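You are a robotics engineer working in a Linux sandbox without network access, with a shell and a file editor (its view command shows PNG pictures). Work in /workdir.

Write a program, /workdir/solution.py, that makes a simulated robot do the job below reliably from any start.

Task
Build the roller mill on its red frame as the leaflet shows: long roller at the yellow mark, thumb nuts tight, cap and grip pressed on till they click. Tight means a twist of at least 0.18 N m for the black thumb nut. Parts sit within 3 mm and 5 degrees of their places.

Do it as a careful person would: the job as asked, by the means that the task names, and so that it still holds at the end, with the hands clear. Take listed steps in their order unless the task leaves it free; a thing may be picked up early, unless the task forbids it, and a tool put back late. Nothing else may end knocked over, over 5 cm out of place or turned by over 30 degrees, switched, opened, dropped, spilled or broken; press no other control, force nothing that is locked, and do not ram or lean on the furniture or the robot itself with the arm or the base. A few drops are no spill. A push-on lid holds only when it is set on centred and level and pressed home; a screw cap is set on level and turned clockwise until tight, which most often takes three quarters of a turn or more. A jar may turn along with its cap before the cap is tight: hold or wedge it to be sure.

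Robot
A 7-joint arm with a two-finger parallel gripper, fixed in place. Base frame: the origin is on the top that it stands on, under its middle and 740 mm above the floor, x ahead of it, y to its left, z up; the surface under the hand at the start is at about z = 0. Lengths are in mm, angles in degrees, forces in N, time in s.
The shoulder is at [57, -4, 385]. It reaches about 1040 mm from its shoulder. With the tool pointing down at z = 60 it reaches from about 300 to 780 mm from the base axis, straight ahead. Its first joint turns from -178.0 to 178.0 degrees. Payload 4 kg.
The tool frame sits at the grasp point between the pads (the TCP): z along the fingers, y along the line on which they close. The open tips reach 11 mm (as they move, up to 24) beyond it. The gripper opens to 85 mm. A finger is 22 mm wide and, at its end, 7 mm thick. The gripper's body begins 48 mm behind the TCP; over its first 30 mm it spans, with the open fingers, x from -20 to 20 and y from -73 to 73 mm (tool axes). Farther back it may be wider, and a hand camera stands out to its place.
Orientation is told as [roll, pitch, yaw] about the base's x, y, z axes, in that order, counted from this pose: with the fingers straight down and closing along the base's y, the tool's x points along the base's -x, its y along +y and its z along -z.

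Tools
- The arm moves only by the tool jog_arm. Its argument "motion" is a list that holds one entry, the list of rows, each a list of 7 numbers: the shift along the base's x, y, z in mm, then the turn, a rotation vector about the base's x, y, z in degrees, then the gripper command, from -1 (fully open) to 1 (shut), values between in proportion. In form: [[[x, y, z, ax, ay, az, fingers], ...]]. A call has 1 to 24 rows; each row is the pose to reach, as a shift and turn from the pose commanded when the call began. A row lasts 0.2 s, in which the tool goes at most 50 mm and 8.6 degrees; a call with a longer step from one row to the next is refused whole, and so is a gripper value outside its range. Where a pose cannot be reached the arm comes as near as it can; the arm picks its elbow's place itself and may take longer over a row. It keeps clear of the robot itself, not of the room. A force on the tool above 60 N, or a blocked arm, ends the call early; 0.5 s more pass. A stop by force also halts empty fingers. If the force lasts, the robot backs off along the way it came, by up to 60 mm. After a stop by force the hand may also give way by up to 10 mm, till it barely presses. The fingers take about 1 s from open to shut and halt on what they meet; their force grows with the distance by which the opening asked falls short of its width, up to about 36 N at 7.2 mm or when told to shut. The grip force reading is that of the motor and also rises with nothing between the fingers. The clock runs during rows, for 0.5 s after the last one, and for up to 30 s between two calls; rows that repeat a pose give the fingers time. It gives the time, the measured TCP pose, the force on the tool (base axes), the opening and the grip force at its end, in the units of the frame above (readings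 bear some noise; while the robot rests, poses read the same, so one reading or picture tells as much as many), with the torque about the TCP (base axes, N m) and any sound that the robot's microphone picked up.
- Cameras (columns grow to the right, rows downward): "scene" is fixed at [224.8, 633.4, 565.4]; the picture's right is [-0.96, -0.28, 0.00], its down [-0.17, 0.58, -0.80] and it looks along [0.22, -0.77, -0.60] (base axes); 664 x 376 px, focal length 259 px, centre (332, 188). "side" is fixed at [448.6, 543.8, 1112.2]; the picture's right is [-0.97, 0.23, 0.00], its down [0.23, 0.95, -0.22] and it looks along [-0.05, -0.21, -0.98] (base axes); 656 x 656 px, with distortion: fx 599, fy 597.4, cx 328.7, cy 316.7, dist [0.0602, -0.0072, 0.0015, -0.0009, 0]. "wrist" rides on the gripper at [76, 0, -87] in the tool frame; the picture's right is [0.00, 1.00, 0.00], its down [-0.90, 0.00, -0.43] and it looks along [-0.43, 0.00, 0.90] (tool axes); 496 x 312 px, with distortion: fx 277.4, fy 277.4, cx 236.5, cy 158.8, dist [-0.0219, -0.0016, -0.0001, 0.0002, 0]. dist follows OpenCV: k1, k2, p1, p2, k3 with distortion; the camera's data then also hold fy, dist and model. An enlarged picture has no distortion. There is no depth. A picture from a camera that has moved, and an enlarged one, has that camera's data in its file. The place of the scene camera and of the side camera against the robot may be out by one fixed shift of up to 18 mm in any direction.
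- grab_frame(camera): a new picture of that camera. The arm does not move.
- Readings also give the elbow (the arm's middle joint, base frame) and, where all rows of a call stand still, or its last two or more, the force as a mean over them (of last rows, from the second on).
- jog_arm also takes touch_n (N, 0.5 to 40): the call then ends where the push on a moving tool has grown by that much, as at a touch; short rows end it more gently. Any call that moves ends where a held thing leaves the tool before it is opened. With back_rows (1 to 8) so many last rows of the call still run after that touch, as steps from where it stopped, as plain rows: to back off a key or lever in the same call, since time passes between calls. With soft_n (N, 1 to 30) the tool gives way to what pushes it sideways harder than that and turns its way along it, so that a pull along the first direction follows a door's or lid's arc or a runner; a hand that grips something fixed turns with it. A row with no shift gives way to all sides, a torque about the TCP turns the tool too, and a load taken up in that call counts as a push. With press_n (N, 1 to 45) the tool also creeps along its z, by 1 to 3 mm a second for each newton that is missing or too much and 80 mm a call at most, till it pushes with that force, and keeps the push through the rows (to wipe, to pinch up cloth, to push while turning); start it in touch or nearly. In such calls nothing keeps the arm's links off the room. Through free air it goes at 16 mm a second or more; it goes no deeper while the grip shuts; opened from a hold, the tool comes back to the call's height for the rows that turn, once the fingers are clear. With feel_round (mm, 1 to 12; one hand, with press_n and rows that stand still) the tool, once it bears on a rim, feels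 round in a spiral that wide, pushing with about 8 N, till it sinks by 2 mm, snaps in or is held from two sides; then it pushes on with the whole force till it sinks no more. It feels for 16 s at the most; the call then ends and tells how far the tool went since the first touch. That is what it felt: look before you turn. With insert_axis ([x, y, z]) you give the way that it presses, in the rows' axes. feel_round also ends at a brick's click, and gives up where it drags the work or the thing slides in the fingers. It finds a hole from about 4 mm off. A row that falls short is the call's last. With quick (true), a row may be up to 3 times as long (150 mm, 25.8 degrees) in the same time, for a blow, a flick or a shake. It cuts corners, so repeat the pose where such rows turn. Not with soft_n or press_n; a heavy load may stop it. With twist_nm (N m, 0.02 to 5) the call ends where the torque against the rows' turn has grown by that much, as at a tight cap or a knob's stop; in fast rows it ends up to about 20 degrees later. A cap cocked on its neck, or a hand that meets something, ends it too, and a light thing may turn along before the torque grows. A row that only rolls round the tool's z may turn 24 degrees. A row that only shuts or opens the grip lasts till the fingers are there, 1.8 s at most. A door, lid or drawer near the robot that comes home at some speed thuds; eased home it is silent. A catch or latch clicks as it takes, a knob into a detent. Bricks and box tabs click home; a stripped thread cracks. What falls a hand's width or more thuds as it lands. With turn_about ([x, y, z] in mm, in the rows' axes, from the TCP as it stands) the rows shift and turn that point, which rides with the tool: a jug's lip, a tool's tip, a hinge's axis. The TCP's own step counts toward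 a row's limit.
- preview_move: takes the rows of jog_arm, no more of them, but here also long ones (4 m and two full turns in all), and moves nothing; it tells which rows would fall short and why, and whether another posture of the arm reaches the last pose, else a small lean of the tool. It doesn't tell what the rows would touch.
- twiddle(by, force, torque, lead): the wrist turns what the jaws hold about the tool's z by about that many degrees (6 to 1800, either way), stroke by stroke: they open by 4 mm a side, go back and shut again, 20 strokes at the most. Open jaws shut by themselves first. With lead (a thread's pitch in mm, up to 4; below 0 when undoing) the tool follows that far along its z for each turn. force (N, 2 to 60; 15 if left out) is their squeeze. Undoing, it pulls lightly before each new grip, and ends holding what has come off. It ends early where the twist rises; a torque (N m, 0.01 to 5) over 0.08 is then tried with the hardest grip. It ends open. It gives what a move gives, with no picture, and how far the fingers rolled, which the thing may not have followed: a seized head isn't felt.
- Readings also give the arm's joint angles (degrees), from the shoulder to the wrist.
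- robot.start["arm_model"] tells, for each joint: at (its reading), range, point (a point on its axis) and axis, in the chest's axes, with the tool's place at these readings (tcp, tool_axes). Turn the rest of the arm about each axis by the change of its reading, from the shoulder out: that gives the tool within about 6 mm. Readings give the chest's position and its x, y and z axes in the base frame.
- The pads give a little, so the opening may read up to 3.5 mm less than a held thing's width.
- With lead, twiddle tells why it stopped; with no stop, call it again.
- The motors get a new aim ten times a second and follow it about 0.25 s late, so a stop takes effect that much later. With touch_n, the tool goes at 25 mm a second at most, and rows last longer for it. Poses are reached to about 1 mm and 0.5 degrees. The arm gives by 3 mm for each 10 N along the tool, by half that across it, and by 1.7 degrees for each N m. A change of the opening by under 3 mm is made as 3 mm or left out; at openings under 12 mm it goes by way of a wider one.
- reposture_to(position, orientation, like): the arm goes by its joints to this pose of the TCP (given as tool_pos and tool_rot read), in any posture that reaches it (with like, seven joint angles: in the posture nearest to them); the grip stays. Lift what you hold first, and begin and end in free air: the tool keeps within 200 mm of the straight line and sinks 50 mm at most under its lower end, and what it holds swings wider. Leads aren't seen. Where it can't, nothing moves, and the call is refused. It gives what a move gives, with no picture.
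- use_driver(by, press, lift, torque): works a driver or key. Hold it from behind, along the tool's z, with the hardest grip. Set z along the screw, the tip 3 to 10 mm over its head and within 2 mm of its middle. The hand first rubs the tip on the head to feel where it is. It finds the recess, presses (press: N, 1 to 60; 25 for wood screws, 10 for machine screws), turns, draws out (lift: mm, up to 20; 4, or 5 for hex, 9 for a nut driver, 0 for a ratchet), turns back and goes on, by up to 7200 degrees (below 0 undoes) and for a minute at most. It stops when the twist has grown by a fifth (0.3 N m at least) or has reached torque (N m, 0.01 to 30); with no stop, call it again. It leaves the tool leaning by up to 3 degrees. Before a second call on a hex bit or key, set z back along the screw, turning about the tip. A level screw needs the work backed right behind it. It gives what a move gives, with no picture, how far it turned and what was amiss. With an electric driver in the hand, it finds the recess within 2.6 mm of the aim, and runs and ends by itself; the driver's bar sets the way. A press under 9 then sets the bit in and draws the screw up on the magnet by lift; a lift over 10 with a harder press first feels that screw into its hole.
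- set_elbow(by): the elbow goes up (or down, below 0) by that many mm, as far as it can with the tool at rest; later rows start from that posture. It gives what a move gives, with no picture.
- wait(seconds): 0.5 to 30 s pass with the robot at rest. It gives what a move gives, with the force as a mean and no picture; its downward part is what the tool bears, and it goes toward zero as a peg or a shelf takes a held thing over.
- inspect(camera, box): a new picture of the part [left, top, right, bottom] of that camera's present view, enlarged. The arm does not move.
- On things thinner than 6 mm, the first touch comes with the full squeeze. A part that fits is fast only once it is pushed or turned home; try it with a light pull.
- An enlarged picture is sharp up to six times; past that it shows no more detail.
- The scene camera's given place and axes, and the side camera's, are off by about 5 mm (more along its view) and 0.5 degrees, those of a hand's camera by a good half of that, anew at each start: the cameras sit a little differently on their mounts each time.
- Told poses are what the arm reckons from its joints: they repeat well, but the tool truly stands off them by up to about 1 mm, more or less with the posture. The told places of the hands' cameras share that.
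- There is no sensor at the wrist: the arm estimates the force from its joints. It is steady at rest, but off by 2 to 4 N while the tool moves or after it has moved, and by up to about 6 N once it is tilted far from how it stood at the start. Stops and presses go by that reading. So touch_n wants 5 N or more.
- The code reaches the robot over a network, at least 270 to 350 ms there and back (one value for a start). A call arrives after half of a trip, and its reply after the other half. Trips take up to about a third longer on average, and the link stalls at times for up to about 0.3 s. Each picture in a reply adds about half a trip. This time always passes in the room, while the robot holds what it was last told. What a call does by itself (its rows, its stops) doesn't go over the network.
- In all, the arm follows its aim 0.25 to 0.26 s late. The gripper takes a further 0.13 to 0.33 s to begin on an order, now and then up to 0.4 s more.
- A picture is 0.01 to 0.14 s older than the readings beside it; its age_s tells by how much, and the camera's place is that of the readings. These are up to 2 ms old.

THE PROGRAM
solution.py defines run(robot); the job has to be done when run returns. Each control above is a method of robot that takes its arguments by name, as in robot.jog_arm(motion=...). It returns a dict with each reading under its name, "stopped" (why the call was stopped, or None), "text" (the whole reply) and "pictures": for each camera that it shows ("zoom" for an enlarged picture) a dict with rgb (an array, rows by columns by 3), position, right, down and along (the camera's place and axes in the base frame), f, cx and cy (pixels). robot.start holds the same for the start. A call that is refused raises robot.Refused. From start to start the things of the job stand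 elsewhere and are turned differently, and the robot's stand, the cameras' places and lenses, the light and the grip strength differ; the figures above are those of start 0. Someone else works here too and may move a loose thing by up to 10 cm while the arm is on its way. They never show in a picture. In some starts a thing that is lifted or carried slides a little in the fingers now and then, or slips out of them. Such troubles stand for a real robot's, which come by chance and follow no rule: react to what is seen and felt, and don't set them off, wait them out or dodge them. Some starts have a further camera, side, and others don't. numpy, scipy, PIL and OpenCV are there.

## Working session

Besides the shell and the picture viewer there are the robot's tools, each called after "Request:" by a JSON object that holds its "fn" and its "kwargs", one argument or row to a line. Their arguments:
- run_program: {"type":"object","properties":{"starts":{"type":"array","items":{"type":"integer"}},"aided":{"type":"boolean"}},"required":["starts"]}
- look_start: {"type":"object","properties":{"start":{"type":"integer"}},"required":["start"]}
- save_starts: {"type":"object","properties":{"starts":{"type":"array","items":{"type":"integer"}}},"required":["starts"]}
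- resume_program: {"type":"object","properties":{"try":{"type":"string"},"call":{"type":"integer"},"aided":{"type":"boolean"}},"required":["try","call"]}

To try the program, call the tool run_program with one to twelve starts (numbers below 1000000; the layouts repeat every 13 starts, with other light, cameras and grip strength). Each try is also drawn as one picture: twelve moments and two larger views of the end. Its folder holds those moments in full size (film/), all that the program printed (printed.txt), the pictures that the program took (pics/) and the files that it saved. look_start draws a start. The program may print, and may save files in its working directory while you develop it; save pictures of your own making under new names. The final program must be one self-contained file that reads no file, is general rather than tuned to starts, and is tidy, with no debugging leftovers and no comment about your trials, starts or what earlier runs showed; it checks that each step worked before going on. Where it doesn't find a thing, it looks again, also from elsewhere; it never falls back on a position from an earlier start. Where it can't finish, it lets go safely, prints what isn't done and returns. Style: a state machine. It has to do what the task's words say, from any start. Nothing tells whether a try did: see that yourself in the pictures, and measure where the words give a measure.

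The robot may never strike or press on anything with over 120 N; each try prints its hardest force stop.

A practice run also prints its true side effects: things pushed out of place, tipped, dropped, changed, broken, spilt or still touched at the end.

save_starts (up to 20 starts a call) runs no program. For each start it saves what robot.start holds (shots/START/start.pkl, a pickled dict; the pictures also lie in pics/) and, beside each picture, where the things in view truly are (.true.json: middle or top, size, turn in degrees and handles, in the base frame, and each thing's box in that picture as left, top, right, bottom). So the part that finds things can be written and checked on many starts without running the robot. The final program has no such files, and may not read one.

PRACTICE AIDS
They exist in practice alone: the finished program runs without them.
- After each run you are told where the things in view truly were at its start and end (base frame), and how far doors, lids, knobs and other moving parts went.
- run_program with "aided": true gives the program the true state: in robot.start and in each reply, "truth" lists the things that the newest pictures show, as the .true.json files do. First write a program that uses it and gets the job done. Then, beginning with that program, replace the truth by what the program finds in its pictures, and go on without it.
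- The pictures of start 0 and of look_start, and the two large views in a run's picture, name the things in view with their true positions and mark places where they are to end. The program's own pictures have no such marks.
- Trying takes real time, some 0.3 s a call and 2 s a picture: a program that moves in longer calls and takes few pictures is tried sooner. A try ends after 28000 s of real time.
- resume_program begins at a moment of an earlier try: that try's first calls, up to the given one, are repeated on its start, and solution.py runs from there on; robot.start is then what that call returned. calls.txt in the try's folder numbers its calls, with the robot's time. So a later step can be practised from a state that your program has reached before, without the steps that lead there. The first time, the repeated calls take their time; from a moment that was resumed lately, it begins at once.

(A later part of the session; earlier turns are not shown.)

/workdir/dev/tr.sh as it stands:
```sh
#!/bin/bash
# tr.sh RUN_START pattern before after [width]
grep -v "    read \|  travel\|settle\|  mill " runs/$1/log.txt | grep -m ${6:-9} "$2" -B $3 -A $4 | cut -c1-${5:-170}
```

```bash
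cd /workdir && cat src/f_world.py src/g_arm.py
```

```text
# ---------------------------------------------------------------- what is known of the room

FREE_AIR = 18.0  # the room that hand and load keep on their long ways
LINK_RADIUS = 47.0


class World:
    """The things found so far, and the table as far as it has been seen."""

    def __init__(self):
        self.things = [Thing(STAND, np.eye(4), loose=False)]
        self.table = np.zeros((0, 3))  # its outline, anticlockwise
        self.walls = np.zeros((0, 4))
        self.unknown_below = 290.0  # the height under which unseen things may stand
        self.refused = []  # postures
        self.clutter = []  # places where something was seen that is no part of the job
        self.add_table(STAND.corners * (1, 1, 0))

    def all(self, kind):
        return [thing for thing in self.things if thing.kind is kind]

    def one(self, kind):
        return next(iter(self.all(kind)), None)

    def loose(self, kind=None):
        return [thing for thing in self.things if thing.loose and kind in (None, thing.kind)]

    def tops(self):
        return [thing for kind in (PLATE, FRAME, TRAY) for thing in self.all(kind) if not thing.loose]

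    def blockers(self, *skip):
        return [(thing.kind.shape, thing.pose) for thing in self.things if thing not in skip]

    def add_table(self, points):
        """Widens the known table. Behind the frame and at both ends, what lies beyond it counts as wall."""
        points = np.vstack([self.table, points])
        self.table = points[cv2.convexHull(points[:, :2].astype(np.float32), returnPoints=False).ravel()]
        frame = self.one(FRAME)
        if frame:
            along, front = frame.pose[:3, 0] * (1, 1, 0), frame.pose[:3, 1] * (1, 1, 0)
            self.walls = np.array([[*way, -(self.table @ way).min()] for way in (front, along, -along)])

    def inside_table(self, points):
        """How far each point lies within the table's outline."""
        inward = unit(np.cross(UP, np.roll(self.table, -1, axis=0) - self.table))
        return (np.asarray(points) @ inward.T - np.sum(self.table * inward, axis=1)).min(-1)

    def level(self, point):
        """The height of the table, the tray or the mill under this point."""
        for thing in self.tops():
            tops = [high[2] for low, high in thing.kind.shape.blocks[:2]
                    if np.all(abs(apply(inverse(thing.pose), point)[:2] - (low + high)[:2] / 2) < (high - low)[:2] / 2)]
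            if tops:
                return thing.pose[2, 3] + max(tops)
        return 0.0

    def holds_something(self, point):
        return any(thing.kind.shape.distance(apply(inverse(thing.pose), [point]))[0] < 0 for thing in self.things
                   if norm(thing.middle - point) < norm(thing.kind.size))

    def near(self, thing, gap):
        """The other loose things that come closer to a thing than this gap."""
        skin = apply(thing.pose, thing.kind.shape.skin)
        return [other for other in self.loose()
                if other is not thing and other.kind.shape.distance(apply(inverse(other.pose), skin)).min() < gap]

    def bears(self, thing, level):
        """Whether a thing can rest there, at this level, without being inside another one."""
        under = [self.level(thing.middle + 5 * heading(a)) for a in range(0, 360, 90)]
        return level in under and not self.holds_something(thing.middle) and self.inside_table([thing.middle])[0] > 3

    def clearance(self, points, skip=(), wary=0.0, enough=FREE_AIR, table=True):
        """How far the points stay from everything; wary adds to the berth of what is not firmly placed."""
        columns = np.ascontiguousarray(points.T)
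        low, high = columns.min(1), columns.max(1)
        least = min(enough, low[2] - self.unknown_below) if table else enough
        if len(self.walls):
            least = min(least, ((self.walls[:, :3] @ columns).min(1) + self.walls[:, 3]).min() - 9)
        for thing in self.things:
            kind = thing.kind
            berth = kind.berth + (1.5 if thing.loose else 0) + (wary if thing.loose or kind.berth else 0)
            middle, half = thing.middle, abs(thing.pose[:3, :3]) @ kind.size / 2 + max(least + berth, 0)
            if thing not in skip and np.all(middle + half > low) and np.all(middle - half < high):
                near = points[np.all(abs(columns - middle[:, None]) < half[:, None], axis=0)]
                if len(near):
                    least = min(least, kind.shape.distance(apply(inverse(thing.pose), near)).min() - berth)
        return least

    def link_room(self, joints):
        """How far the arm's links stay from everything."""
        if any(abs(joints - refused)[:4].max() < 10 for refused in self.refused):
            return -LINK_RADIUS
        elbow, wrist, tool = skeleton(joints)
        ends = (SHOULDER, elbow), (elbow, wrist), (wrist, apply(tool, (0, 0, -220)))
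        points = np.vstack([np.linspace(a, b, 9)[2:] for a, b in ends])
        return self.clearance(points, enough=LINK_RADIUS + FREE_AIR) - LINK_RADIUS

    def posture(self, *poses):
        """The easiest joint angles for the first pose with which the arm also reaches the others, or None."""
        for swivel in (0, -30, 30, -60, 60, -90, 90):
            joints, strain = postures(np.array(poses), swivel)
            if (np.isfinite(strain).all() and np.all(np.ptp(joints, axis=0) < [70] * 6 + [200])
                    and all(self.link_room(each) >= FREE_AIR - 2 for each in joints)):
                return joints[0]
        return None


def easiness(poses):
    """For each tool pose, the least strain with which the arm reaches it."""
    return np.min([postures(poses, swivel)[1] for swivel in (0, -30, 30, -60, 60, -90, 90)], axis=0)


# ---------------------------------------------------------------- the arm

DOWN = np.diag([-1.0, 1.0, -1.0])
WIDE_OPEN = 85.0
EASY_RADIUS = 480.0
GIVE = 0.3  # mm along the tool for each newton


class Trouble(Exception):
    """Something did not go as planned; the state machine takes stock and goes on."""


def hand_turn(yaw, lean=0.0):
    """The tool pointing down, leant about the line on which the fingers close; above 0 the camera sinks."""
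    return spin(z=yaw) @ spin(y=-lean) @ rigid(DOWN)


def waypoints(pose, joints):
    """Postures by which a way may lead: above and round a pose, toward the middle of the reach, and with the upper arm erect."""
    inward = unit(pose[:3, 3] * (1, 1, 0)) * (EASY_RADIUS - norm(pose[:2, 3]))
    upright = turned_about(pose, pose[:3, 3], swing(pose[:3, 2], -UP))
    poses = np.array([shift(*inward * share + UP * rise) @ start
                      for start, share, rise in product((pose, upright), (0, 0.3, 1), (25, 60, 110, 170, 250, 350))]
                     + [shift(*heading(way) * far + UP * rise) @ pose
                        for way, (far, rise) in product(range(0, 360, 45), ((45, 0), (45, 30), (45, 110), (95, 15), (140, 60)))])
    erect = [joints[0], 0, np.clip(joints[0] - bearing(pose[:3, 3] - SHOULDER), -170, 170), 105, 0, 75, joints[6]]
    return np.vstack([found[np.isfinite(strain)] for found, strain in (postures(poses, swivel) for swivel in (joints[2], 0))] + [erect])


class Arm:
    def __init__(self, robot, world):
        self.robot, self.world = robot, world
        self.load = None  # the held thing
        self.hold = None  # its pose in the tool's frame
        self.heard_click = False
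        self.read(robot.start)
        self.aim, self.opening = self.pose, self.gap

    def read(self, reply):
        turn = Rotation.from_euler("xyz", reply["tool_rot"], degrees=True).as_matrix()
        self.pose = rigid(turn @ DOWN, reply["tool_pos"])
        self.joints, self.force = np.array(reply["joint angles"]), np.array(reply["wrist_force"])
        self.gap, self.text = reply["finger_gap"], reply["text"]
        self.heard_click |= any(sound in self.text.partition("heard:")[2] for sound in ("click", "snap"))
        self.at_rest = False
        note("   read", reply["t"], self.pose[:3, 3], "F", self.force, "gap", self.gap, reply["stopped"] or "", extra(self.text))  #D
        if self.load:
            self.load.pose = self.pose @ self.hold
        if "left the tool" in (reply["stopped"] or ""):
            self.aim = self.pose
            raise Trouble("the part slipped out of the fingers")
        return reply["stopped"]

    def rest(self):
        """Lets the arm come to rest, so that the readings hold for the next pictures."""
        if not self.at_rest:
            self.read(self.robot.wait(seconds=0.5))
            self.at_rest = True

    def jog(self, rows, **options):
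        fingers_at = float(np.clip(1 - 2 * self.opening / WIDE_OPEN, -1, 1))
        return self.read(self.robot.jog_arm(motion=[[[*map(float, row), fingers_at] for row in rows]], **options))

    def line(self, goal, pace=25.0, **options):
        """Moves straight, by pace mm a row; tells whether it got there."""
        while True:
            start = self.aim
            move = np.r_[goal[:3, 3] - start[:3, 3], rotvec(goal @ inverse(start))]
            count = int(max(norm(move[:3]) / pace, norm(move[3:]) / min(6, pace))) + 1
            rows = np.outer(np.arange(1, min(count, 24) + 1) / count, move)
            stopped = self.jog(rows, **options)
            self.aim = shift(*rows[-1, :3]) @ turned_about(start, start[:3, 3], spin(*rows[-1, 3:]))
            if stopped or norm((self.pose - self.aim)[:3, 3]) > 5 or norm(rotvec(self.pose @ inverse(self.aim))) > 3:
                self.aim = self.pose
                return False
            if count <= 24:
                return True

    def go(self, goal, pace=25.0, **options):
        if not self.line(goal, pace, **options):
            raise Trouble("the hand was stopped on its way")

    def settle(self, goal):
        """Goes to a pose and takes out the error that the readings still show."""
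        self.go(goal, 4, touch_n=12)
        for _ in range(2):
            self.rest()
            note("    settle", (goal - self.pose)[:3, 3], rotvec(goal @ inverse(self.pose)))  #D
            if norm((goal - self.pose)[:3, 3]) > 0.3:
                self.go(goal @ inverse(self.pose) @ self.aim, 0.3)

    def press(self, way, forces):
        """Pushes this way, harder and harder, till a click is heard, and eases off again; tells whether one was."""
        for force in forces:
            if not self.heard_click:
                self.jog(np.zeros((12, 6)), press_n=force, insert_axis=way.tolist())
        self.ease_off()
        return self.heard_click

    def ease_off(self):
        """Takes back what the arm has given under a push."""
        for _ in range(5):
            self.rest()
            along = self.force @ self.pose[:3, 2]
            if along < -3:
                self.jog([[*GIVE * along * self.pose[:3, 2], 0, 0, 0]])
        self.aim = self.pose

    def grip(self, opening):
        self.opening = opening
        self.jog(np.zeros((4, 6)))

    def outline(self):
        """Points on the hand and its load, in the tool's frame."""
        points = hand_points(round(self.gap))
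        return np.vstack([points, apply(self.hold, self.load.kind.shape.skin)]) if self.load else points

    def route(self, pose, joints, margin):
        """The shortest way to a posture that keeps this far from all known things, as a list of postures, or None."""
        world, points = self.world, self.outline()[::2]

        def room(posture, hand):
            placed = apply(hand, points)
            return np.array([world.clearance(placed, (self.load,), table=False), world.link_room(posture),
                             placed[:, 2].min() - world.unknown_below])

        ends = [(room(posture, hand), hand[:3, 3]) for posture, hand in ((self.joints, self.pose), (joints, pose))]

        def free(posture):
            hand = skeleton(posture)[2]
            near_ends = np.min([there - 4 + margin * norm(hand[:3, 3] - at) / 140 for there, at in ends], axis=0)
            return np.all(room(posture, hand) >= np.minimum(margin, near_ends))

        @lru_cache(maxsize=None)
        def clear(a, b):
            between = np.linspace(stops[a], stops[b], int(lengths[a, b] / 2) + 1)[1:-1]
            return all(map(free, chain(between[4::8], between)))

        stops = np.vstack([waypoints(self.pose, self.joints), waypoints(pose, joints)])
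        stops = stops[np.unique(np.rint(stops / 3), return_index=True, axis=0)[1]]
        stops = np.array([self.joints, joints, *filter(free, stops)])
        lengths = norm((stops[:, None] - stops) * (1, 1, 1, 1, 0.6, 0.6, 0.2)) + 6
        for _ in range(800):
            toward = dijkstra(lengths, indices=1, return_predecessors=True)[1]
            path = [0]
            while toward[path[-1]] >= 0:
                path.append(toward[path[-1]])
            if path[-1] != 1:
                break
            blocked = next((leg for leg in zip(path, path[1:]) if not clear(*leg)), None)
            if blocked is None:
                return list(stops[path])
            lengths[blocked] = lengths[blocked[::-1]] = np.inf
        return None

    def travel(self, pose, joints):
        """Goes by the joints to a pose in free air; tells whether it found a way there."""
        route = self.route(pose, joints, FREE_AIR - 4) or self.route(pose, joints, FREE_AIR / 3)
        if not route:
            note("  no route to", pose[:3, 3], joints)  #D
            return False
        note("  travel", len(route) - 1, "legs to", pose[:3, 3], joints, [skeleton(q)[2][:3, 3].round().tolist() for q in route[1:-1]])  #D
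        stops = [q for a, b in zip(route, route[1:]) for q in np.linspace(a, b, int(abs(b - a)[:6].max() / 55) + 2)[1:]]
        return all(self.swing_to(skeleton(stop)[2], stop) for stop in stops[:-1]) and self.swing_to(pose, joints)

    def swing_to(self, pose, joints, splits=2):
        """Moves by the joints, in shorter legs if the robot refuses; a posture that it still refuses is left out of later plans."""
        angles = Rotation.from_matrix(pose[:3, :3] @ DOWN).as_euler("xyz", degrees=True)
        try:
            stopped = self.read(self.robot.reposture_to(position=pose[:3, 3].tolist(), orientation=angles.tolist(),
                                                        like=joints.tolist()))
        except self.robot.Refused:
            note("  REFUSED", self.joints, "->", joints)  #D
            if splits and abs(joints - self.joints)[:6].max() > 20:
                halfway = (self.joints + joints) / 2
                return self.swing_to(skeleton(halfway)[2], halfway, splits - 1) and self.swing_to(pose, joints, splits - 1)
            self.world.refused.append(joints)
            return False
        self.aim = self.pose if stopped else pose
        if stopped:
            raise Trouble("the arm was stopped on its way")
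        return True


# ---------------------------------------------------------------- the hand camera


class Camera:
    def __init__(self, robot, arm):
        self.robot, self.arm = robot, arm
        self.correction = np.eye(4)  # from the told pose of the camera to its true one
        self.lens = View(robot.start["pictures"]["wrist"])
        self.cast = colour_cast(robot.start["pictures"]["wrist"])
        self.mount = inverse(arm.pose) @ self.lens.told

    def on_hand(self):
        return self.mount @ self.correction

    def facing(self):
        return bearing(-self.arm.pose[:3, 0])

    def look(self, points=None, margin=0.0, finest=4.5):
        """A picture of all that the camera sees, or of these points, enlarged to at most so many pixels a mm."""
        self.arm.rest()
        size = self.lens.size
        middle, zoom = size / 2, 1.0
        if points is not None:
            in_camera = apply(inverse(self.arm.pose @ self.on_hand()), np.atleast_2d(points))
            pixels = np.clip(self.lens.pixels(in_camera), 0, size)
            scale = self.lens.focal / max(in_camera[:, 2].mean(), 60)
            span = np.ptp(pixels, axis=0) + 2 * margin * scale + 1
            middle, zoom = (pixels.min(0) + pixels.max(0)) / 2, np.clip(min(*size / span, finest / scale), 1, 5.95)
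        half = size / zoom / 2
        middle = np.clip(middle, half, size - half)
        box = [int(round(edge)) for edge in (*(middle - half), *(middle + half))]
        reply = self.robot.inspect(camera="wrist", box=box)
        view = View(reply["pictures"]["zoom"], self.arm.pose @ self.mount, self.correction, self.cast)
        view.given = View(reply["pictures"]["zoom"]).told  #D
        view.hand = [(fingers(round(self.arm.gap, 1)), self.arm.pose)]
        keep(view, self.arm)  #D
        return view

    def viewpoints(self, target, distance, slant, facing):
        """Poses and postures from which the camera has the target in plain view, best at this slant and facing."""
        world = self.arm.world
        options = list(product(range(0, 360, 20), (-55, -40, -25, -12, 0, 15), (1.0, 1.15, 1.35)))
        poses, costs = [], []
        for yaw, lean, farther in options:
            pose = hand_turn(yaw, lean) @ shift(*-apply(self.mount, (0, -0.1 * distance, distance * farther)))
            poses.append(shift(*target) @ pose)
            costs.append(abs(abs(lean + 25) - slant) / 12 + 8 * (farther - 1) + (lean < -30)
                         + (0 if facing is None else abs(wrap(yaw - facing)) / 15))
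        poses = np.array(poses)
        costs = np.array(costs) + easiness(poses) + norm(rotvec_between(poses, self.arm.pose)) / 180
        around = np.asarray(target) + [(0, 0, 10), (25, 0, 10), (-25, 0, 10), (0, 25, 10), (0, -25, 10)]
        tall = [(thing.kind.shape, thing.pose) for thing in world.things if thing.kind.berth]
        for pose in poses[np.argsort(costs)[:np.isfinite(costs).sum()]]:
            if (not hidden(tall, around, apply(pose, CAMERA_ON_HAND)).any()
                    and world.clearance(apply(pose, self.arm.outline()), (self.arm.load,)) >= FREE_AIR):
                joints = world.posture(pose)
                if joints is not None:
                    yield pose, joints

    def go_see(self, target, distance, slant=0.0, facing=None):
        """Takes the camera to a viewpoint; tells whether there was one."""
        return any(self.arm.travel(*place) for place in islice(self.viewpoints(target, distance, slant, facing), 5))
```

```bash
cd /workdir && dev/tr.sh 045_start98 "stopped on its way" 22 6 200 2 | cut -c1-220
```

```text
[1600]   identify 227 [693.44 338.11  38.  ] [('long roller', 90, 0.06), ('long roller', 90, 0.04)]
[1603]   identify 228 [696.81 388.    38.  ] [('long roller', 90, 0.13), ('long roller', 90, 0.12)]
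[1606]   identify 229 [746.57 234.3   38.  ] [('long roller', 90, 0.06), ('long roller', 90, 0.0)]
[1609]   identify 230 [749.94 284.19  38.  ] [('long roller', 90, 0.07), ('long roller', 90, 0.05)]
[1612]   identify 231 [753.31 334.07  38.  ] [('long roller', 90, 0.14), ('long roller', 90, 0.07)]
[1616]   identify 232 [756.68 383.96  38.  ] [('long roller', 90, 0.06), ('long roller', 90, 0.04)]
[1616] found long roller [526.47 158.46  16.23] 90.0 0.49 
[1616] STATE PLAN long roller
[1620] STATE CHECK long roller
[1621]   check 234 cheek panel match 0.81 by [ 0.09  0.3  -0.41] [ 0.   -0.04 -0.43]
[1622]   check 235 cheek panel match 0.91 by [-0.2  -0.06 -0.45] [ 0.29 -0.57  0.4 ]
[1622] STATE PLAN long roller
[1622]   plan long roller [526.47 158.46  16.23] tilt 90.0 lean 22.5 stage Care(wary=6, room=0.8, air=18.0, drops=(0, 1, 2.5, 4))
[1622] STATE TAKE long roller
[1626]   refit 236 long roller match 0.44 by [ 1.55  1.04 -0.02] [-0.    0.    0.11]
[1632]   load poor 237 0.43
[1637]   load 237 long roller match 0.47 by [ 0.07 -0.02  0.35] [-0.01 -0.03 -0.09] gap 31.2 F -6.0
[1637] STATE PUT_DOWN long roller
[1650]   load poor 239 0.32
[1655]   load 239 long roller match 0.52 by [0.57 0.05 3.38] [ 0.   -5.68  0.07] gap 31.2 F 0.8
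[1660]   load poor 241 0.54
[1667]   load 241 long roller match 0.58 by [-0.04  0.01  0.04] [ 0.01 -0.01  0.07] gap 31.2 F 2.8
[1671] TROUBLE the hand was stopped on its way 
[1671] STATE RECOVER long roller
[1673]   load poor 243 0.52
[1678]   load 243 long roller match 0.56 by [ 0.84 -0.07  0.36] [-0.01 -1.79 -0.12] gap 31.2 F -3.7
[1678] STATE PUT_DOWN long roller
[1682]   load poor 245 0.55
[1688]   load 245 long roller match 0.59 by [-0.1   0.02  0.3 ] [-0.   -0.28 -0.  ] gap 31.2 F 3.5
[1691] TROUBLE the hand was stopped on its way 
[1691] STATE RECOVER long roller
[1693]   load poor 247 0.54
[1698]   load 247 long roller match 0.58 by [ 0.14 -0.01  0.31] [ 0.   -0.63  0.02] gap 31.2 F 0.9
[1698] STATE PUT_DOWN long roller
[1703]   load poor 249 0.54
[1712]   load 249 long roller match 0.58 by [-0.11  0.02  0.2 ] [ 0.   -0.09  0.  ] gap 31.2 F 3.9
```

```bash
cd /workdir && grep -n "TROUBLE\|found \|STATE" runs/045_start98/log.txt | sed -n 1,200p | cut -c1-140 | awk 'NR>18' | head -90; awk '/^\[1655\]/,/^\[1680\]/' runs/045_start98/log.txt | cut -c1-220 | head -40
```

```text
107:[345] STATE FIT bush at the marked side
129:[377] STATE CHECK bush at the marked side
132:[379] STATE PLAN bush at the marked side
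134:[383] STATE TAKE bush at the other side
147:[400] TROUBLE the part slipped out of the fingers 
148:[400] STATE RECOVER bush at the other side
151:[402] STATE FIND_PARTS bush at the other side
161:[431] found bush [756.84 416.98   8.95] 180.0 0.51 
162:[432] STATE PLAN bush at the other side
164:[459] STATE TAKE bush at the other side
177:[478] STATE PUT_DOWN bush at the other side
188:[495] STATE FIND_PARTS bush at the other side
199:[529] found bush [496.28 387.33  10.97] 90.0 0.54 
200:[529] STATE PLAN bush at the other side
202:[533] STATE TAKE bush at the other side
215:[548] STATE PUT_DOWN bush at the other side
227:[564] STATE FIND_PARTS bush at the other side
228:[564] STATE PLAN bush at the other side
230:[564] STATE TAKE bush at the other side
245:[580] STATE FIT bush at the other side
263:[598] STATE CHECK bush at the other side
266:[600] STATE PLAN bush at the other side
268:[604] STATE TAKE cheek panel at the marked side
282:[620] STATE FIT cheek panel at the marked side
302:[646] STATE CHECK cheek panel at the marked side
305:[648] STATE PLAN cheek panel at the marked side
307:[649] STATE TAKE cheek panel at the other side
320:[661] STATE FIT cheek panel at the other side
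336:[681] STATE CHECK cheek panel at the other side
339:[683] STATE PLAN cheek panel at the other side
341:[690] STATE TAKE long roller
354:[704] STATE FIT long roller
357:[706] TROUBLE the part slipped out of the fingers 
358:[706] STATE RECOVER long roller
361:[708] STATE FIND_PARTS long roller
471:[981] found long roller [500.22 118.89  16.37] 90.0 0.48 
472:[981] STATE PLAN long roller
477:[985] STATE CHECK long roller
480:[987] STATE PLAN long roller
482:[1016] STATE TAKE long roller
488:[1031] TROUBLE the short roller is no longer there 
489:[1031] STATE RECOVER long roller
491:[1032] STATE FIND_PARTS long roller
501:[1049] found short roller [571.1  184.44  16.34] 90.0 0.59 
502:[1049] STATE PLAN long roller
507:[1052] STATE CHECK long roller
510:[1054] STATE PLAN long roller
512:[1084] STATE TAKE long roller
524:[1104] STATE PUT_DOWN long roller
543:[1150] STATE FIND_PARTS long roller
544:[1150] STATE PLAN long roller
546:[1186] STATE DRAG long roller
552:[1199] TROUBLE the part slipped out of the fingers 
553:[1199] STATE RECOVER long roller
555:[1200] STATE FIND_PARTS long roller
556:[1200] STATE PLAN long roller
558:[1225] STATE DRAG long roller
569:[1244] STATE FIND_PARTS long roller
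722:[1616] found long roller [526.47 158.46  16.23] 90.0 0.49 
723:[1616] STATE PLAN long roller
728:[1620] STATE CHECK long roller
731:[1622] STATE PLAN long roller
733:[1622] STATE TAKE long roller
746:[1637] STATE PUT_DOWN long roller
761:[1671] TROUBLE the hand was stopped on its way 
762:[1671] STATE RECOVER long roller
768:[1678] STATE PUT_DOWN long roller
775:[1691] TROUBLE the hand was stopped on its way 
776:[1691] STATE RECOVER long roller
780:[1698] STATE PUT_DOWN long roller
787:[1715] TROUBLE the hand was stopped on its way 
788:[1715] STATE RECOVER long roller
794:[1723] STATE PUT_DOWN long roller
800:[1730] TROUBLE the hand was stopped on its way 
801:[1730] STATE RECOVER long roller
804:[1731] STATE PUT_DOWN long roller
810:[1736] TROUBLE the hand was stopped on its way 
811:[1736] STATE RECOVER long roller
819:[1746] STATE PUT_DOWN long roller
825:[1752] TROUBLE the hand was stopped on its way 
826:[1752] STATE RECOVER long roller
831:[1756] STATE PUT_DOWN long roller
838:[1769] TROUBLE the hand was stopped on its way 
839:[1769] STATE RECOVER long roller
849:[1782] STATE PUT_DOWN long roller
855:[1787] TROUBLE the hand was stopped on its way 
856:[1787] STATE FINISH long roller
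[1655]   load 239 long roller match 0.52 by [0.57 0.05 3.38] [ 0.   -5.68  0.07] gap 31.2 F 0.8
[1655]   travel 1 legs to [597.1  152.45  82.22] [ 32.34  79.98   0.   124.32 -30.89 -93.99 -12.77] []
[1659]    read 1576.1 [595.7 152.9  84. ] F [-7.8  2.   3. ] gap 31.2  
[1659]    read 1577.4 [595.8 152.9  84. ] F [-7.7  2.1  2.8] gap 31.2  
[1660]   load poor 241 0.54
[1667]   load 241 long roller match 0.58 by [-0.04  0.01  0.04] [ 0.01 -0.01  0.07] gap 31.2 F 2.8
[1671]    read 1584.5 [596.7 153.7  83.6] F [-3.6  2.5  0.8] gap 31.2 stopped in row 4: the force on the tool changed by as much as was asked; the commanded pose now lies on the row's line, as far along as the tool got s
[1671] TROUBLE the hand was stopped on its way 
[1671] STATE RECOVER long roller
[1671]    read 1585.9 [596.8 153.2  83.6] F [-3.4  3.6  0.5] gap 31.2  
[1672]    read 1587.0 [595.7 151.8  83.8] F [-3.7  3.6 -1.6] gap 31.2  
[1672]    read 1588.3 [595.7 152.3  83.8] F [-3.9  3.5 -3.7] gap 31.2  
[1673]   load poor 243 0.52
[1678]   load 243 long roller match 0.56 by [ 0.84 -0.07  0.36] [-0.01 -1.79 -0.12] gap 31.2 F -3.7
[1678] STATE PUT_DOWN long roller
[1678]   travel 1 legs to [597.03 152.41  81.11] [ 32.62  81.7    0.   123.47 -31.6  -96.43 -13.42] []
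[1681]    read 1595.4 [597.1 152.3  83.4] F [-4.   1.3  3.5] gap 31.2  
[1681]    read 1596.7 [597.1 152.3  83.3] F [-3.9  1.3  3.5] gap 31.2  
[1682]   load poor 245 0.55
[1688]   load 245 long roller match 0.59 by [-0.1   0.02  0.3 ] [-0.   -0.28 -0.  ] gap 31.2 F 3.5
[1691]    read 1603.8 [597.4 152.2  83.2] F [-2.1  0.5  0.2] gap 31.2 stopped in row 3: the force on the tool changed by as much as was asked; the commanded pose now lies on the row's line, as far along as the tool got s
[1691] TROUBLE the hand was stopped on its way 
[1691] STATE RECOVER long roller
[1692]    read 1605.1 [597.3 152.3  83.2] F [-1.6  0.2  0.9] gap 31.2  
[1693]   load poor 247 0.54
[1698]   load 247 long roller match 0.58 by [ 0.14 -0.01  0.31] [ 0.   -0.63  0.02] gap 31.2 F 0.9
[1698] STATE PUT_DOWN long roller
[1698]   travel 1 legs to [596.72 152.42  80.99] [ 32.8   82.51   0.   123.08 -32.01 -97.63 -13.72] []
[1702]    read 1612.0 [596.2 152.6  83. ] F [-3.3  0.   3.9] gap 31.2  
[1702]    read 1613.4 [596.2 152.6  83. ] F [-3.4  0.   3.9] gap 31.2  
[1703]   load poor 249 0.54
[1712]   load 249 long roller match 0.58 by [-0.11  0.02  0.2 ] [ 0.   -0.09  0.  ] gap 31.2 F 3.9
[1715]    read 1620.7 [596.6 152.9  83. ] F [-3.4  1.2  0.1] gap 31.2 stopped in row 3: the force on the tool changed by as much as was asked; the commanded pose now lies on the row's line, as far along as the tool got s
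[1715] TROUBLE the hand was stopped on its way 
[1715] STATE RECOVER long roller
[1715]    read 1622.1 [596.6 152.8  83. ] F [-3.4  1.6 -0.2] gap 31.2  
[1716]    read 1623.2 [595.5 152.8  82.9] F [-1.6  2.4 -1.4] gap 31.2  
[1717]    read 1624.6 [595.6 153.2  82.9] F [-1.9  2.6 -3.3] gap 31.2  
[1718]   load poor 251 0.55
[1723]   load 251 long roller match 0.59 by [ 0.49 -0.05  0.35] [-0.   -1.4  -0.04] gap 31.2 F -3.3
```

View /workdir/runs/045_start98/film.png

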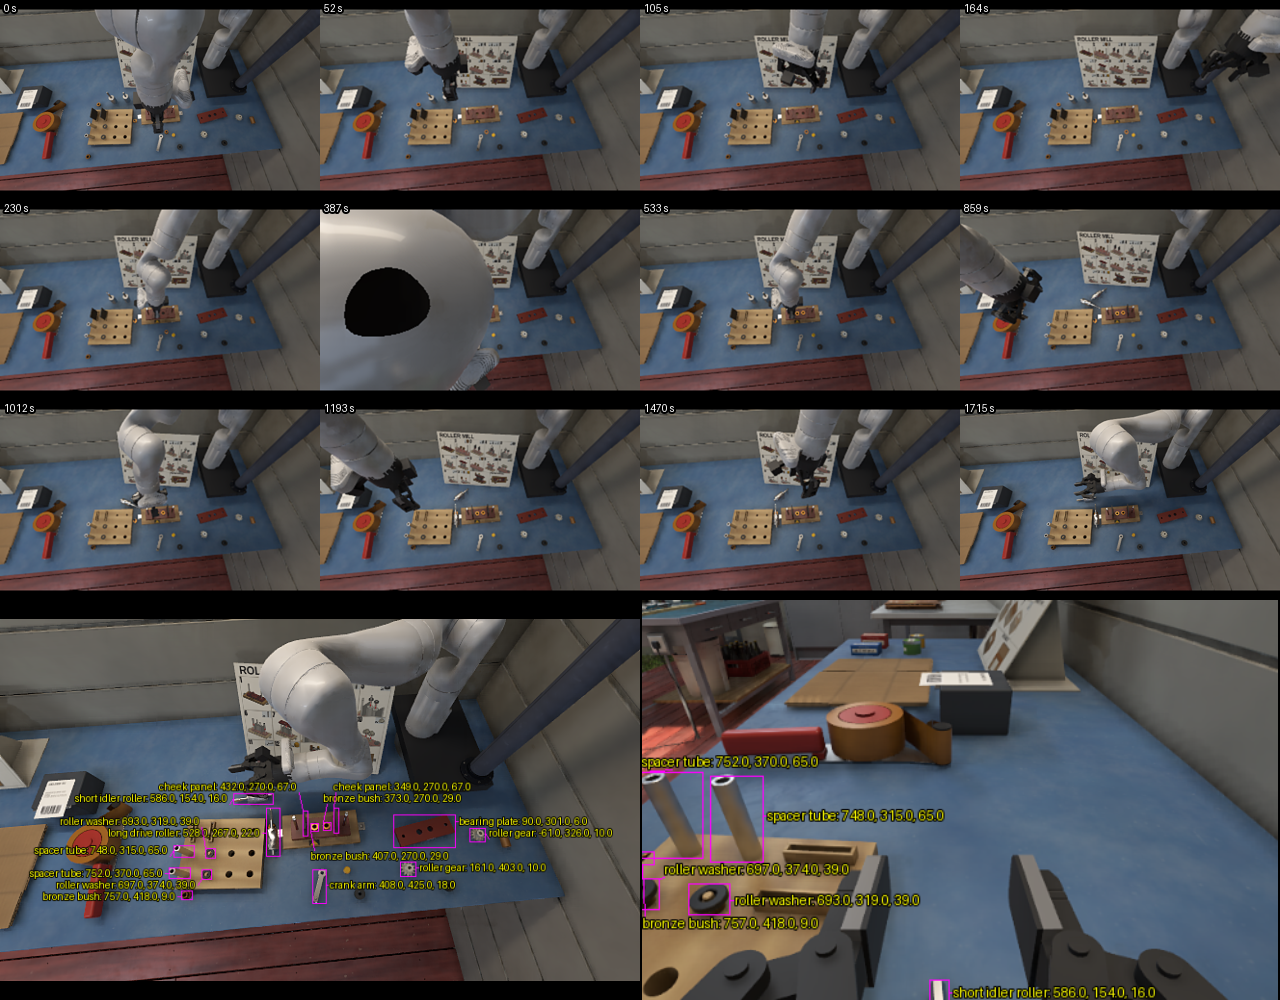

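```bash
cd /workdir && sed -n 354,580p runs/045_start98/log.txt | grep -v "  read \|identify" | cut -c1-200; sed -n 546,568p runs/045_start98/log.txt | cut -c1-250; sed -n 580,722p runs/045_start98/log.txt | grep -v "  read \|travel" | grep "0\.[3-9]" | cut -c1-170
```

```text
[704] STATE FIT long roller
[704]   travel 2 legs to [405.97 269.55 208.53] [ 37.99  31.48   0.   104.43   0.13  44.08   6.82] [[437.0, 302.0, 239.0]]
[706] TROUBLE the part slipped out of the fingers 
[706] STATE RECOVER long roller
[708] STATE FIND_PARTS long roller
[709]   travel 1 legs to [586.82 244.15 357.6 ] [25.47 30.63  0.   75.39  1.29 62.04 -5.95] []
[723]   travel 1 legs to [501.97 243.33 364.63] [ 28.83  28.48   0.    76.4    0.    75.12 111.17] []
[735]   second look 88 90 long roller [563.16 188.96  15.73] tilt 91.03 score 0.38 from 0.47
[735]   travel 1 legs to [501.8  243.41 364.6 ] [ 28.85  28.47   0.    76.43  -0.    75.1  111.15] []
[744]   second look 89 91 long roller [562.88 188.77  15.66] tilt 90.48 score 0.41 from 0.46
[744]   travel 1 legs to [437.48 169.99 364.6 ] [ 24.24  16.71   0.    94.54   0.    68.75 115.76] []
[754]   second look 87 92 long roller [500.22 118.89  16.37] tilt 90.0 score 0.48 from 0.45
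[754]   travel 1 legs to [267.76 336.48 357.6 ] [ 51.28   9.36   0.   107.05 -10.85  56.08  54.19] []
[761]   travel 1 legs to [742.14 266.59 349.96] [ 13.96  49.95   0.    44.66 -19.07  68.57  50.42] []
[768]   travel 1 legs to [766.16 -58.92 349.96] [-5.85 40.45  0.   63.31 -3.16 51.4   7.27] []
[774]   travel 1 legs to [366.77 241.08 357.6 ] [ 44.84   8.32   0.   108.33  10.28  55.21 -50.12] []
[780]   travel 1 legs to [524.09 127.54 357.6 ] [ 17.7   18.13   0.    95.21   4.41  55.29 -19.85] []
[792]   travel 1 legs to [549.69 204.72 357.6 ] [ 25.7   24.77   0.    85.07   6.01  59.45 -28.27] []
[805]   travel 1 legs to [-122.24  366.48  357.6 ] [ 62.59  36.92 -90.   105.7   49.1   72.16 -65.1 ] []
[811]   travel 1 legs to [-49.88 275.08 406.24] [ 88.05  32.02   0.    88.15 -24.14 109.68 154.43] []
[819]   travel 1 legs to [426.77 271.08 357.6 ] [ 41.87  16.44   0.    97.64   9.49  57.29 -46.41] []
[832]   travel 1 legs to [432.36  79.39 331.75] [   1.73    9.26    0.    113.39  -16.57   50.53 -111.91] []
[842]   second look 111 112 long roller [515.7  226.34  16.2 ] tilt 90.0 score 0.09 from 0.26
[843]   travel 1 legs to [-107.44  265.11  266.15] [ 86.3   51.94 -30.    87.51  -5.92  92.4  145.99] []
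[853]   travel 2 legs to [426.86 263.06 203.28] [ 35.64  33.27   0.   102.18  -0.    44.55 -55.64] [[426.0, 264.0, 263.0]]
[859]   mill 114 match 0.78 off home [ 0.02 -0.41  0.11] -0.0
[861]   seat search 115 0.14 [ 0.23 -1.06  3.32]
[861]   travel 1 legs to [668.57 313.89 357.6 ] [ 31.5   51.36   0.    36.34   9.4   84.83 -51.74] []
[924]   travel 1 legs to [397.03 270.34 357.73] [ 44.75  13.65   0.   101.47  10.09  56.71 -49.7 ] []
[966]   travel 1 legs to [300.08 315.63 394.76] [52.74 13.12  0.   93.63  0.   73.26 67.26] []
[981]   second look 133 140 long roller [341.45 246.08  46.38] tilt 90.0 score 0.09 from 0.28
[981] found long roller [500.22 118.89  16.37] 90.0 0.48 
[981] STATE PLAN long roller
[981]   travel 1 legs to [430.03 275.   207.08] [ 36.62  33.85   0.   100.02  -0.    46.13  63.38] []
[985]   mill 141 match 0.77 off home [-0.15  0.32 -0.04] -0.05
[985] STATE CHECK long roller
[986]   check 142 cheek panel match 0.72 by [-0.23 -0.25 -0.09] [0.03 0.02 0.4 ]
[987]   check 143 cheek panel match 0.69 by [-0.14 -0.03 -0.49] [-0.06  0.19 -0.41]
[987] STATE PLAN long roller
[1016]   plan short roller [577.11 165.11  59.49] tilt 0.0 lean 0.0 stage Care(wary=6, room=0.8, air=18.0, drops=(0, 1, 2.5, 4))
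[1016] STATE TAKE long roller
[1027]   travel 1 legs to [577.11 165.11 167.38] [17.71 45.78  0.   84.1   0.   50.12 -2.71] []
[1031]   refit 144 short roller match 0.14 by [ 3.05  0.45 -0.  ] [-0.  0.  0.]
[1031] TROUBLE the short roller is no longer there 
[1031] STATE RECOVER long roller
[1032] STATE FIND_PARTS long roller
[1033]   travel 1 legs to [583.11 168.45 357.6 ] [17.56 26.48  0.   82.32 -0.59 59.21  2.68] []
[1040]   travel 1 legs to [557.48 267.1  364.62] [28.23 37.08  0.   61.44 -0.   81.48 71.77] []
[1049]   second look 146 147 short roller [571.1  184.44  16.34] tilt 90.0 score 0.59 from 0.55
[1049] found short roller [571.1  184.44  16.34] 90.0 0.59 
[1049] STATE PLAN long roller
[1049]   travel 1 legs to [429.63 275.49 206.93] [ 36.7   33.86   0.   100.04   0.    46.1   63.3 ] []
[1052]   mill 148 match 0.77 off home [-0.04  0.03 -0.14] -0.1
[1052] STATE CHECK long roller
[1053]   check 149 cheek panel match 0.7 by [-0.01 -0.15 -0.01] [0.01 0.04 0.04]
[1054]   check 150 cheek panel match 0.69 by [-0.07 -0.09 -0.56] [-0.02  0.19  0.16]
[1054] STATE PLAN long roller
[1084]   plan short roller [571.1  184.44  16.34] tilt 90.0 lean 15.0 stage Care(wary=0.0, room=0.8, air=18.0, drops=(0, 1, 2.5, 4))
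[1084] STATE TAKE long roller
[1093]   travel 1 legs to [572.03 183.91  78.43] [26.78 51.81  0.   96.6  29.29 26.08 97.98] []
[1096]   refit 151 short roller match 0.43 by [-0.57  0.68 -0.  ] [-0.   -0.    0.09]
[1104]   load 152 short roller match 0.57 by [0.31 0.07 0.27] [-0.   -0.05 -0.05] gap 31.7 F -8.1
[1104] STATE PUT_DOWN long roller
[1105]   travel 3 legs to [480.65 387.95 120.51] [ 72.59  72.05   0.   106.82 -72.88 -74.71   1.07] [[582.0, 178.0, 128.0], [525.0, 388.0, 151.0]]
[1115]   load poor 153 0.51
[1123]   load 153 short roller match 0.63 by [-0.12 -0.06  2.25] [-0.   -2.62 -0.06] gap 31.2 F -2.2
[1132]   no route to [481.45 396.57  79.9 ] [  73.76   85.01    0.     66.22   72.11   85.67 -152.16]
[1132]   travel 1 legs to [479.11 387.91  76.4 ] [ 73.25  80.18   0.   101.56 -72.89 -78.18  -1.82] []
[1143]   load 155 short roller match 0.65 by [-0.05  0.03  0.07] [-0.   -0.04 -0.03] gap 31.2 F -1.3
[1150] STATE FIND_PARTS long roller
[1150] STATE PLAN long roller
[1186]   plan long roller [500.22 118.89  16.37] tilt 90.0 lean 0.0 direct Care(wary=0.0, room=0.8, air=7, drops=(0, 1, 2.5, 4))
[1186] STATE DRAG long roller
[1192]   travel 2 legs to [499.31 118.27  80.63] [ 15.07  47.51   0.   105.1    0.    27.4  -60.07] [[619.0, 388.0, 208.0]]
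[1199] TROUBLE the part slipped out of the fingers 
[1199] STATE RECOVER long roller
[1200] STATE FIND_PARTS long roller
[1200] STATE PLAN long roller
[1225]   plan long roller [500.22 118.89  16.37] tilt 90.0 lean 0.0 direct Care(wary=0.0, room=0.8, air=7, drops=(0, 1, 2.5, 4))
[1225] STATE DRAG long roller
[1233]   travel 1 legs to [499.31 118.27  80.63] [ 15.07  47.51   0.   105.1    0.    27.4  -60.07] []
[1244] STATE FIND_PARTS long roller
[1246]   travel 1 legs to [471.54 153.12 357.6 ] [ 26.51  14.71   0.   100.05  10.32  57.34 -51.49] []
[1261]   travel 1 legs to [468.55 211.12 364.57] [27.33 22.59  0.   85.86 -0.   71.56 72.67] []
[1186] STATE DRAG long roller
[1192]    read 1098.2 [479.  387.5 148.3] F [-5.3 -0.6  0.1] gap 6.5  
[1192]   travel 2 legs to [499.31 118.27  80.63] [ 15.07  47.51   0.   105.1    0.    27.4  -60.07] [[619.0, 388.0, 208.0]]
[1194]    read 1100.4 [618.7 386.9 207.6] F [-5.4  0.6 -6.8] gap 6.5  
[1197]    read 1104.1 [626.9 340.7 101.3] F [-2.6  4.6 -0.3] gap 6.7  
[1199]    read 1107.2 [532.4 172.4  73.6] F [-0.6 -0.2 -2.8] gap 0.0 the held thing left the tool; the commanded pose is now the measured one 
[1199] TROUBLE the part slipped out of the fingers 
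[1199] STATE RECOVER long roller
[1200]    read 1108.6 [532.1 177.2  73.6] F [-2.8 -1.2 -3.2] gap 0.0  
[1200] STATE FIND_PARTS long roller
[1200] STATE PLAN long roller
[1225]   plan long roller [500.22 118.89  16.37] tilt 90.0 lean 0.0 direct Care(wary=0.0, room=0.8, air=7, drops=(0, 1, 2.5, 4))
[1225] STATE DRAG long roller
[1232]    read 1132.1 [532.1 177.2  73.7] F [-2.7 -1.3 -3.1] gap 0.0  
[1233]   travel 1 legs to [499.31 118.27  80.63] [ 15.07  47.51   0.   105.1    0.    27.4  -60.07] []
[1234]    read 1134.0 [499.1 117.4  80.8] F [-1.1  1.1 -2.2] gap 0.0  
[1234]    read 1135.8 [499.6 118.   61.7] F [-0.8  2.2  0.9] gap 0.0  
[1235]    read 1138.8 [498.9 118.2  55.2] F [-0.2  1.2  2.5] gap 0.0 stopped in row 11: the force on the tool changed by as much as was asked; the commanded pose now lies on the row's line, as far along as the tool got stopped in row 11: the force on
[1238]    read 1142.7 [463.9 153.5  40.2] F [-0.9  1.  -1.1] gap 0.0  
[1239]    read 1144.0 [464.2 153.5  40.5] F [-0.8  0.9 -1.2] gap 0.0  
[1240]    read 1146.0 [463.9 153.8  60.5] F [-1.4  0.1 -0.7] gap 0.0  
[1243]    read 1151.7 [464.1 153.6 155.5] F [-1.2 -1.1 -3.3] gap 0.0  
[1244]    read 1155.4 [463.9 153.4 211. ] F [ 0.1 -1.3 -1.5] gap 0.0  
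[1270]   second look 157 161 long roller [487.2  127.36  16.39] tilt 90.0 score 0.4 from 0.42
[1280]   second look 158 162 long roller [528.31 266.34  21.35] tilt 83.96 score 0.46 from 0.37
[1291]   second look 159 163 long roller [528.36 266.36  21.33] tilt 84.01 score 0.46 from 0.36
[1301]   second look 160 164 long roller [526.74 315.61  16.7 ] tilt 96.74 score 0.39 from 0.33
[1311]   identify 167 [530.26 243.85  10.  ] [('long roller', 90, 0.42), ('long roller', 90, 0.27)]
[1315]   identify 168 [514.81 299.39  10.  ] [('long roller', 90, 0.41), ('long roller', 90, 0.25)]
[1317]   identify 169 [538.15 315.4   10.  ] [('long roller', 90, 0.43), ('long roller', 90, 0.26)]
[1328]   second look 166 170 long roller [523.21 163.    16.16] tilt 90.0 score 0.33 from 0.2
[1346]   identify 175 [499.7  137.12  10.  ] [('long roller', 90, 0.35), ('long roller', 90, 0.3)]
[1350]   identify 176 [531.74 245.93  10.  ] [('long roller', 90, 0.3), ('long roller', 90, 0.25)]
[1354]   identify 177 [515.63 298.53  10.  ] [('long roller', 90, 0.32), ('long roller', 90, 0.26)]
[1356]   identify 178 [541.09 315.    10.  ] [('long roller', 90, 0.3), ('long roller', 90, 0.1)]
[1365]   identify 180 [162.52 -70.66  10.  ] [('long roller', 90, 0.0), ('long roller', 90, 0.0)]
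[1372]   identify 182 [532.31 244.95  10.  ] [('long roller', 90, 0.42), ('long roller', 90, 0.28)]
[1376]   identify 183 [525.01 310.06  10.  ] [('long roller', 90, 0.42), ('long roller', 90, 0.32)]
[1390]   identify 186 [160.64 -69.49  10.  ] [('long roller', 90, 0.0), ('long roller', 90, 0.0)]
[1420]   identify 193 [502.62 136.32  10.  ] [('long roller', 90, 0.34), ('long roller', 90, 0.24)]
[1426]   identify 194 [531.4  254.05  10.  ] [('long roller', 90, 0.41), ('long roller', 90, 0.26)]
[1429]   identify 195 [529.91 317.11  10.  ] [('long roller', 90, 0.31), ('long roller', 90, 0.25)]
[1432]   identify 196 [512.54 294.45  10.  ] [('long roller', 90, 0.44), ('long roller', 90, 0.28)]
[1443]   second look 197 198 long roller [526.47 158.46  16.23] tilt 90.0 score 0.49 from 0.28
[1449]   identify 200 [497.96 137.03  10.  ] [('long roller', 90, 0.34), ('long roller', 90, 0.16)]
[1454]   identify 201 [530.13 244.57  10.  ] [('long roller', 90, 0.35), ('long roller', 0, 0.18)]
[1458]   identify 202 [513.12 297.34  10.  ] [('long roller', 90, 0.37), ('long roller', 90, 0.24)]
[1460]   identify 203 [539.51 316.4   10.  ] [('long roller', 90, 0.3), ('long roller', 90, 0.16)]
[1468]   identify 205 [160.73 -72.21  10.  ] [('long roller', 90, 0.0), ('long roller', 90, 0.0)]
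[1480]   mill 207 match 0.76 off home [-0.06  0.25  0.06] 0.04
[1482]   seat search 208 0.11 [ 0.37 -0.63  8.65]
[1546]   identify 215 [480.15 239.84  24.08] [('long roller', 90, 0.4), ('long roller', 90, 0.26)]
[1555]   identify 216 [480.2  299.84  24.09] [('long roller', 90, 0.4), ('long roller', 90, 0.25)]
[1566]   identify 218 [570.35 296.31  38.  ] [('long roller', 90, 0.29), ('long roller', 90, 0.28)]
[1570]   identify 219 [573.72 346.19  38.  ] [('long roller', 90, 0.4), ('long roller', 90, 0.32)]
[1573]   identify 220 [577.08 396.08  38.  ] [('long roller', 90, 0.33), ('long roller', 90, 0.27)]
[1578]   identify 221 [626.85 242.38  38.  ] [('long roller', 90, 0.41), ('long roller', 90, 0.33)]
[1616] found long roller [526.47 158.46  16.23] 90.0 0.49 
```

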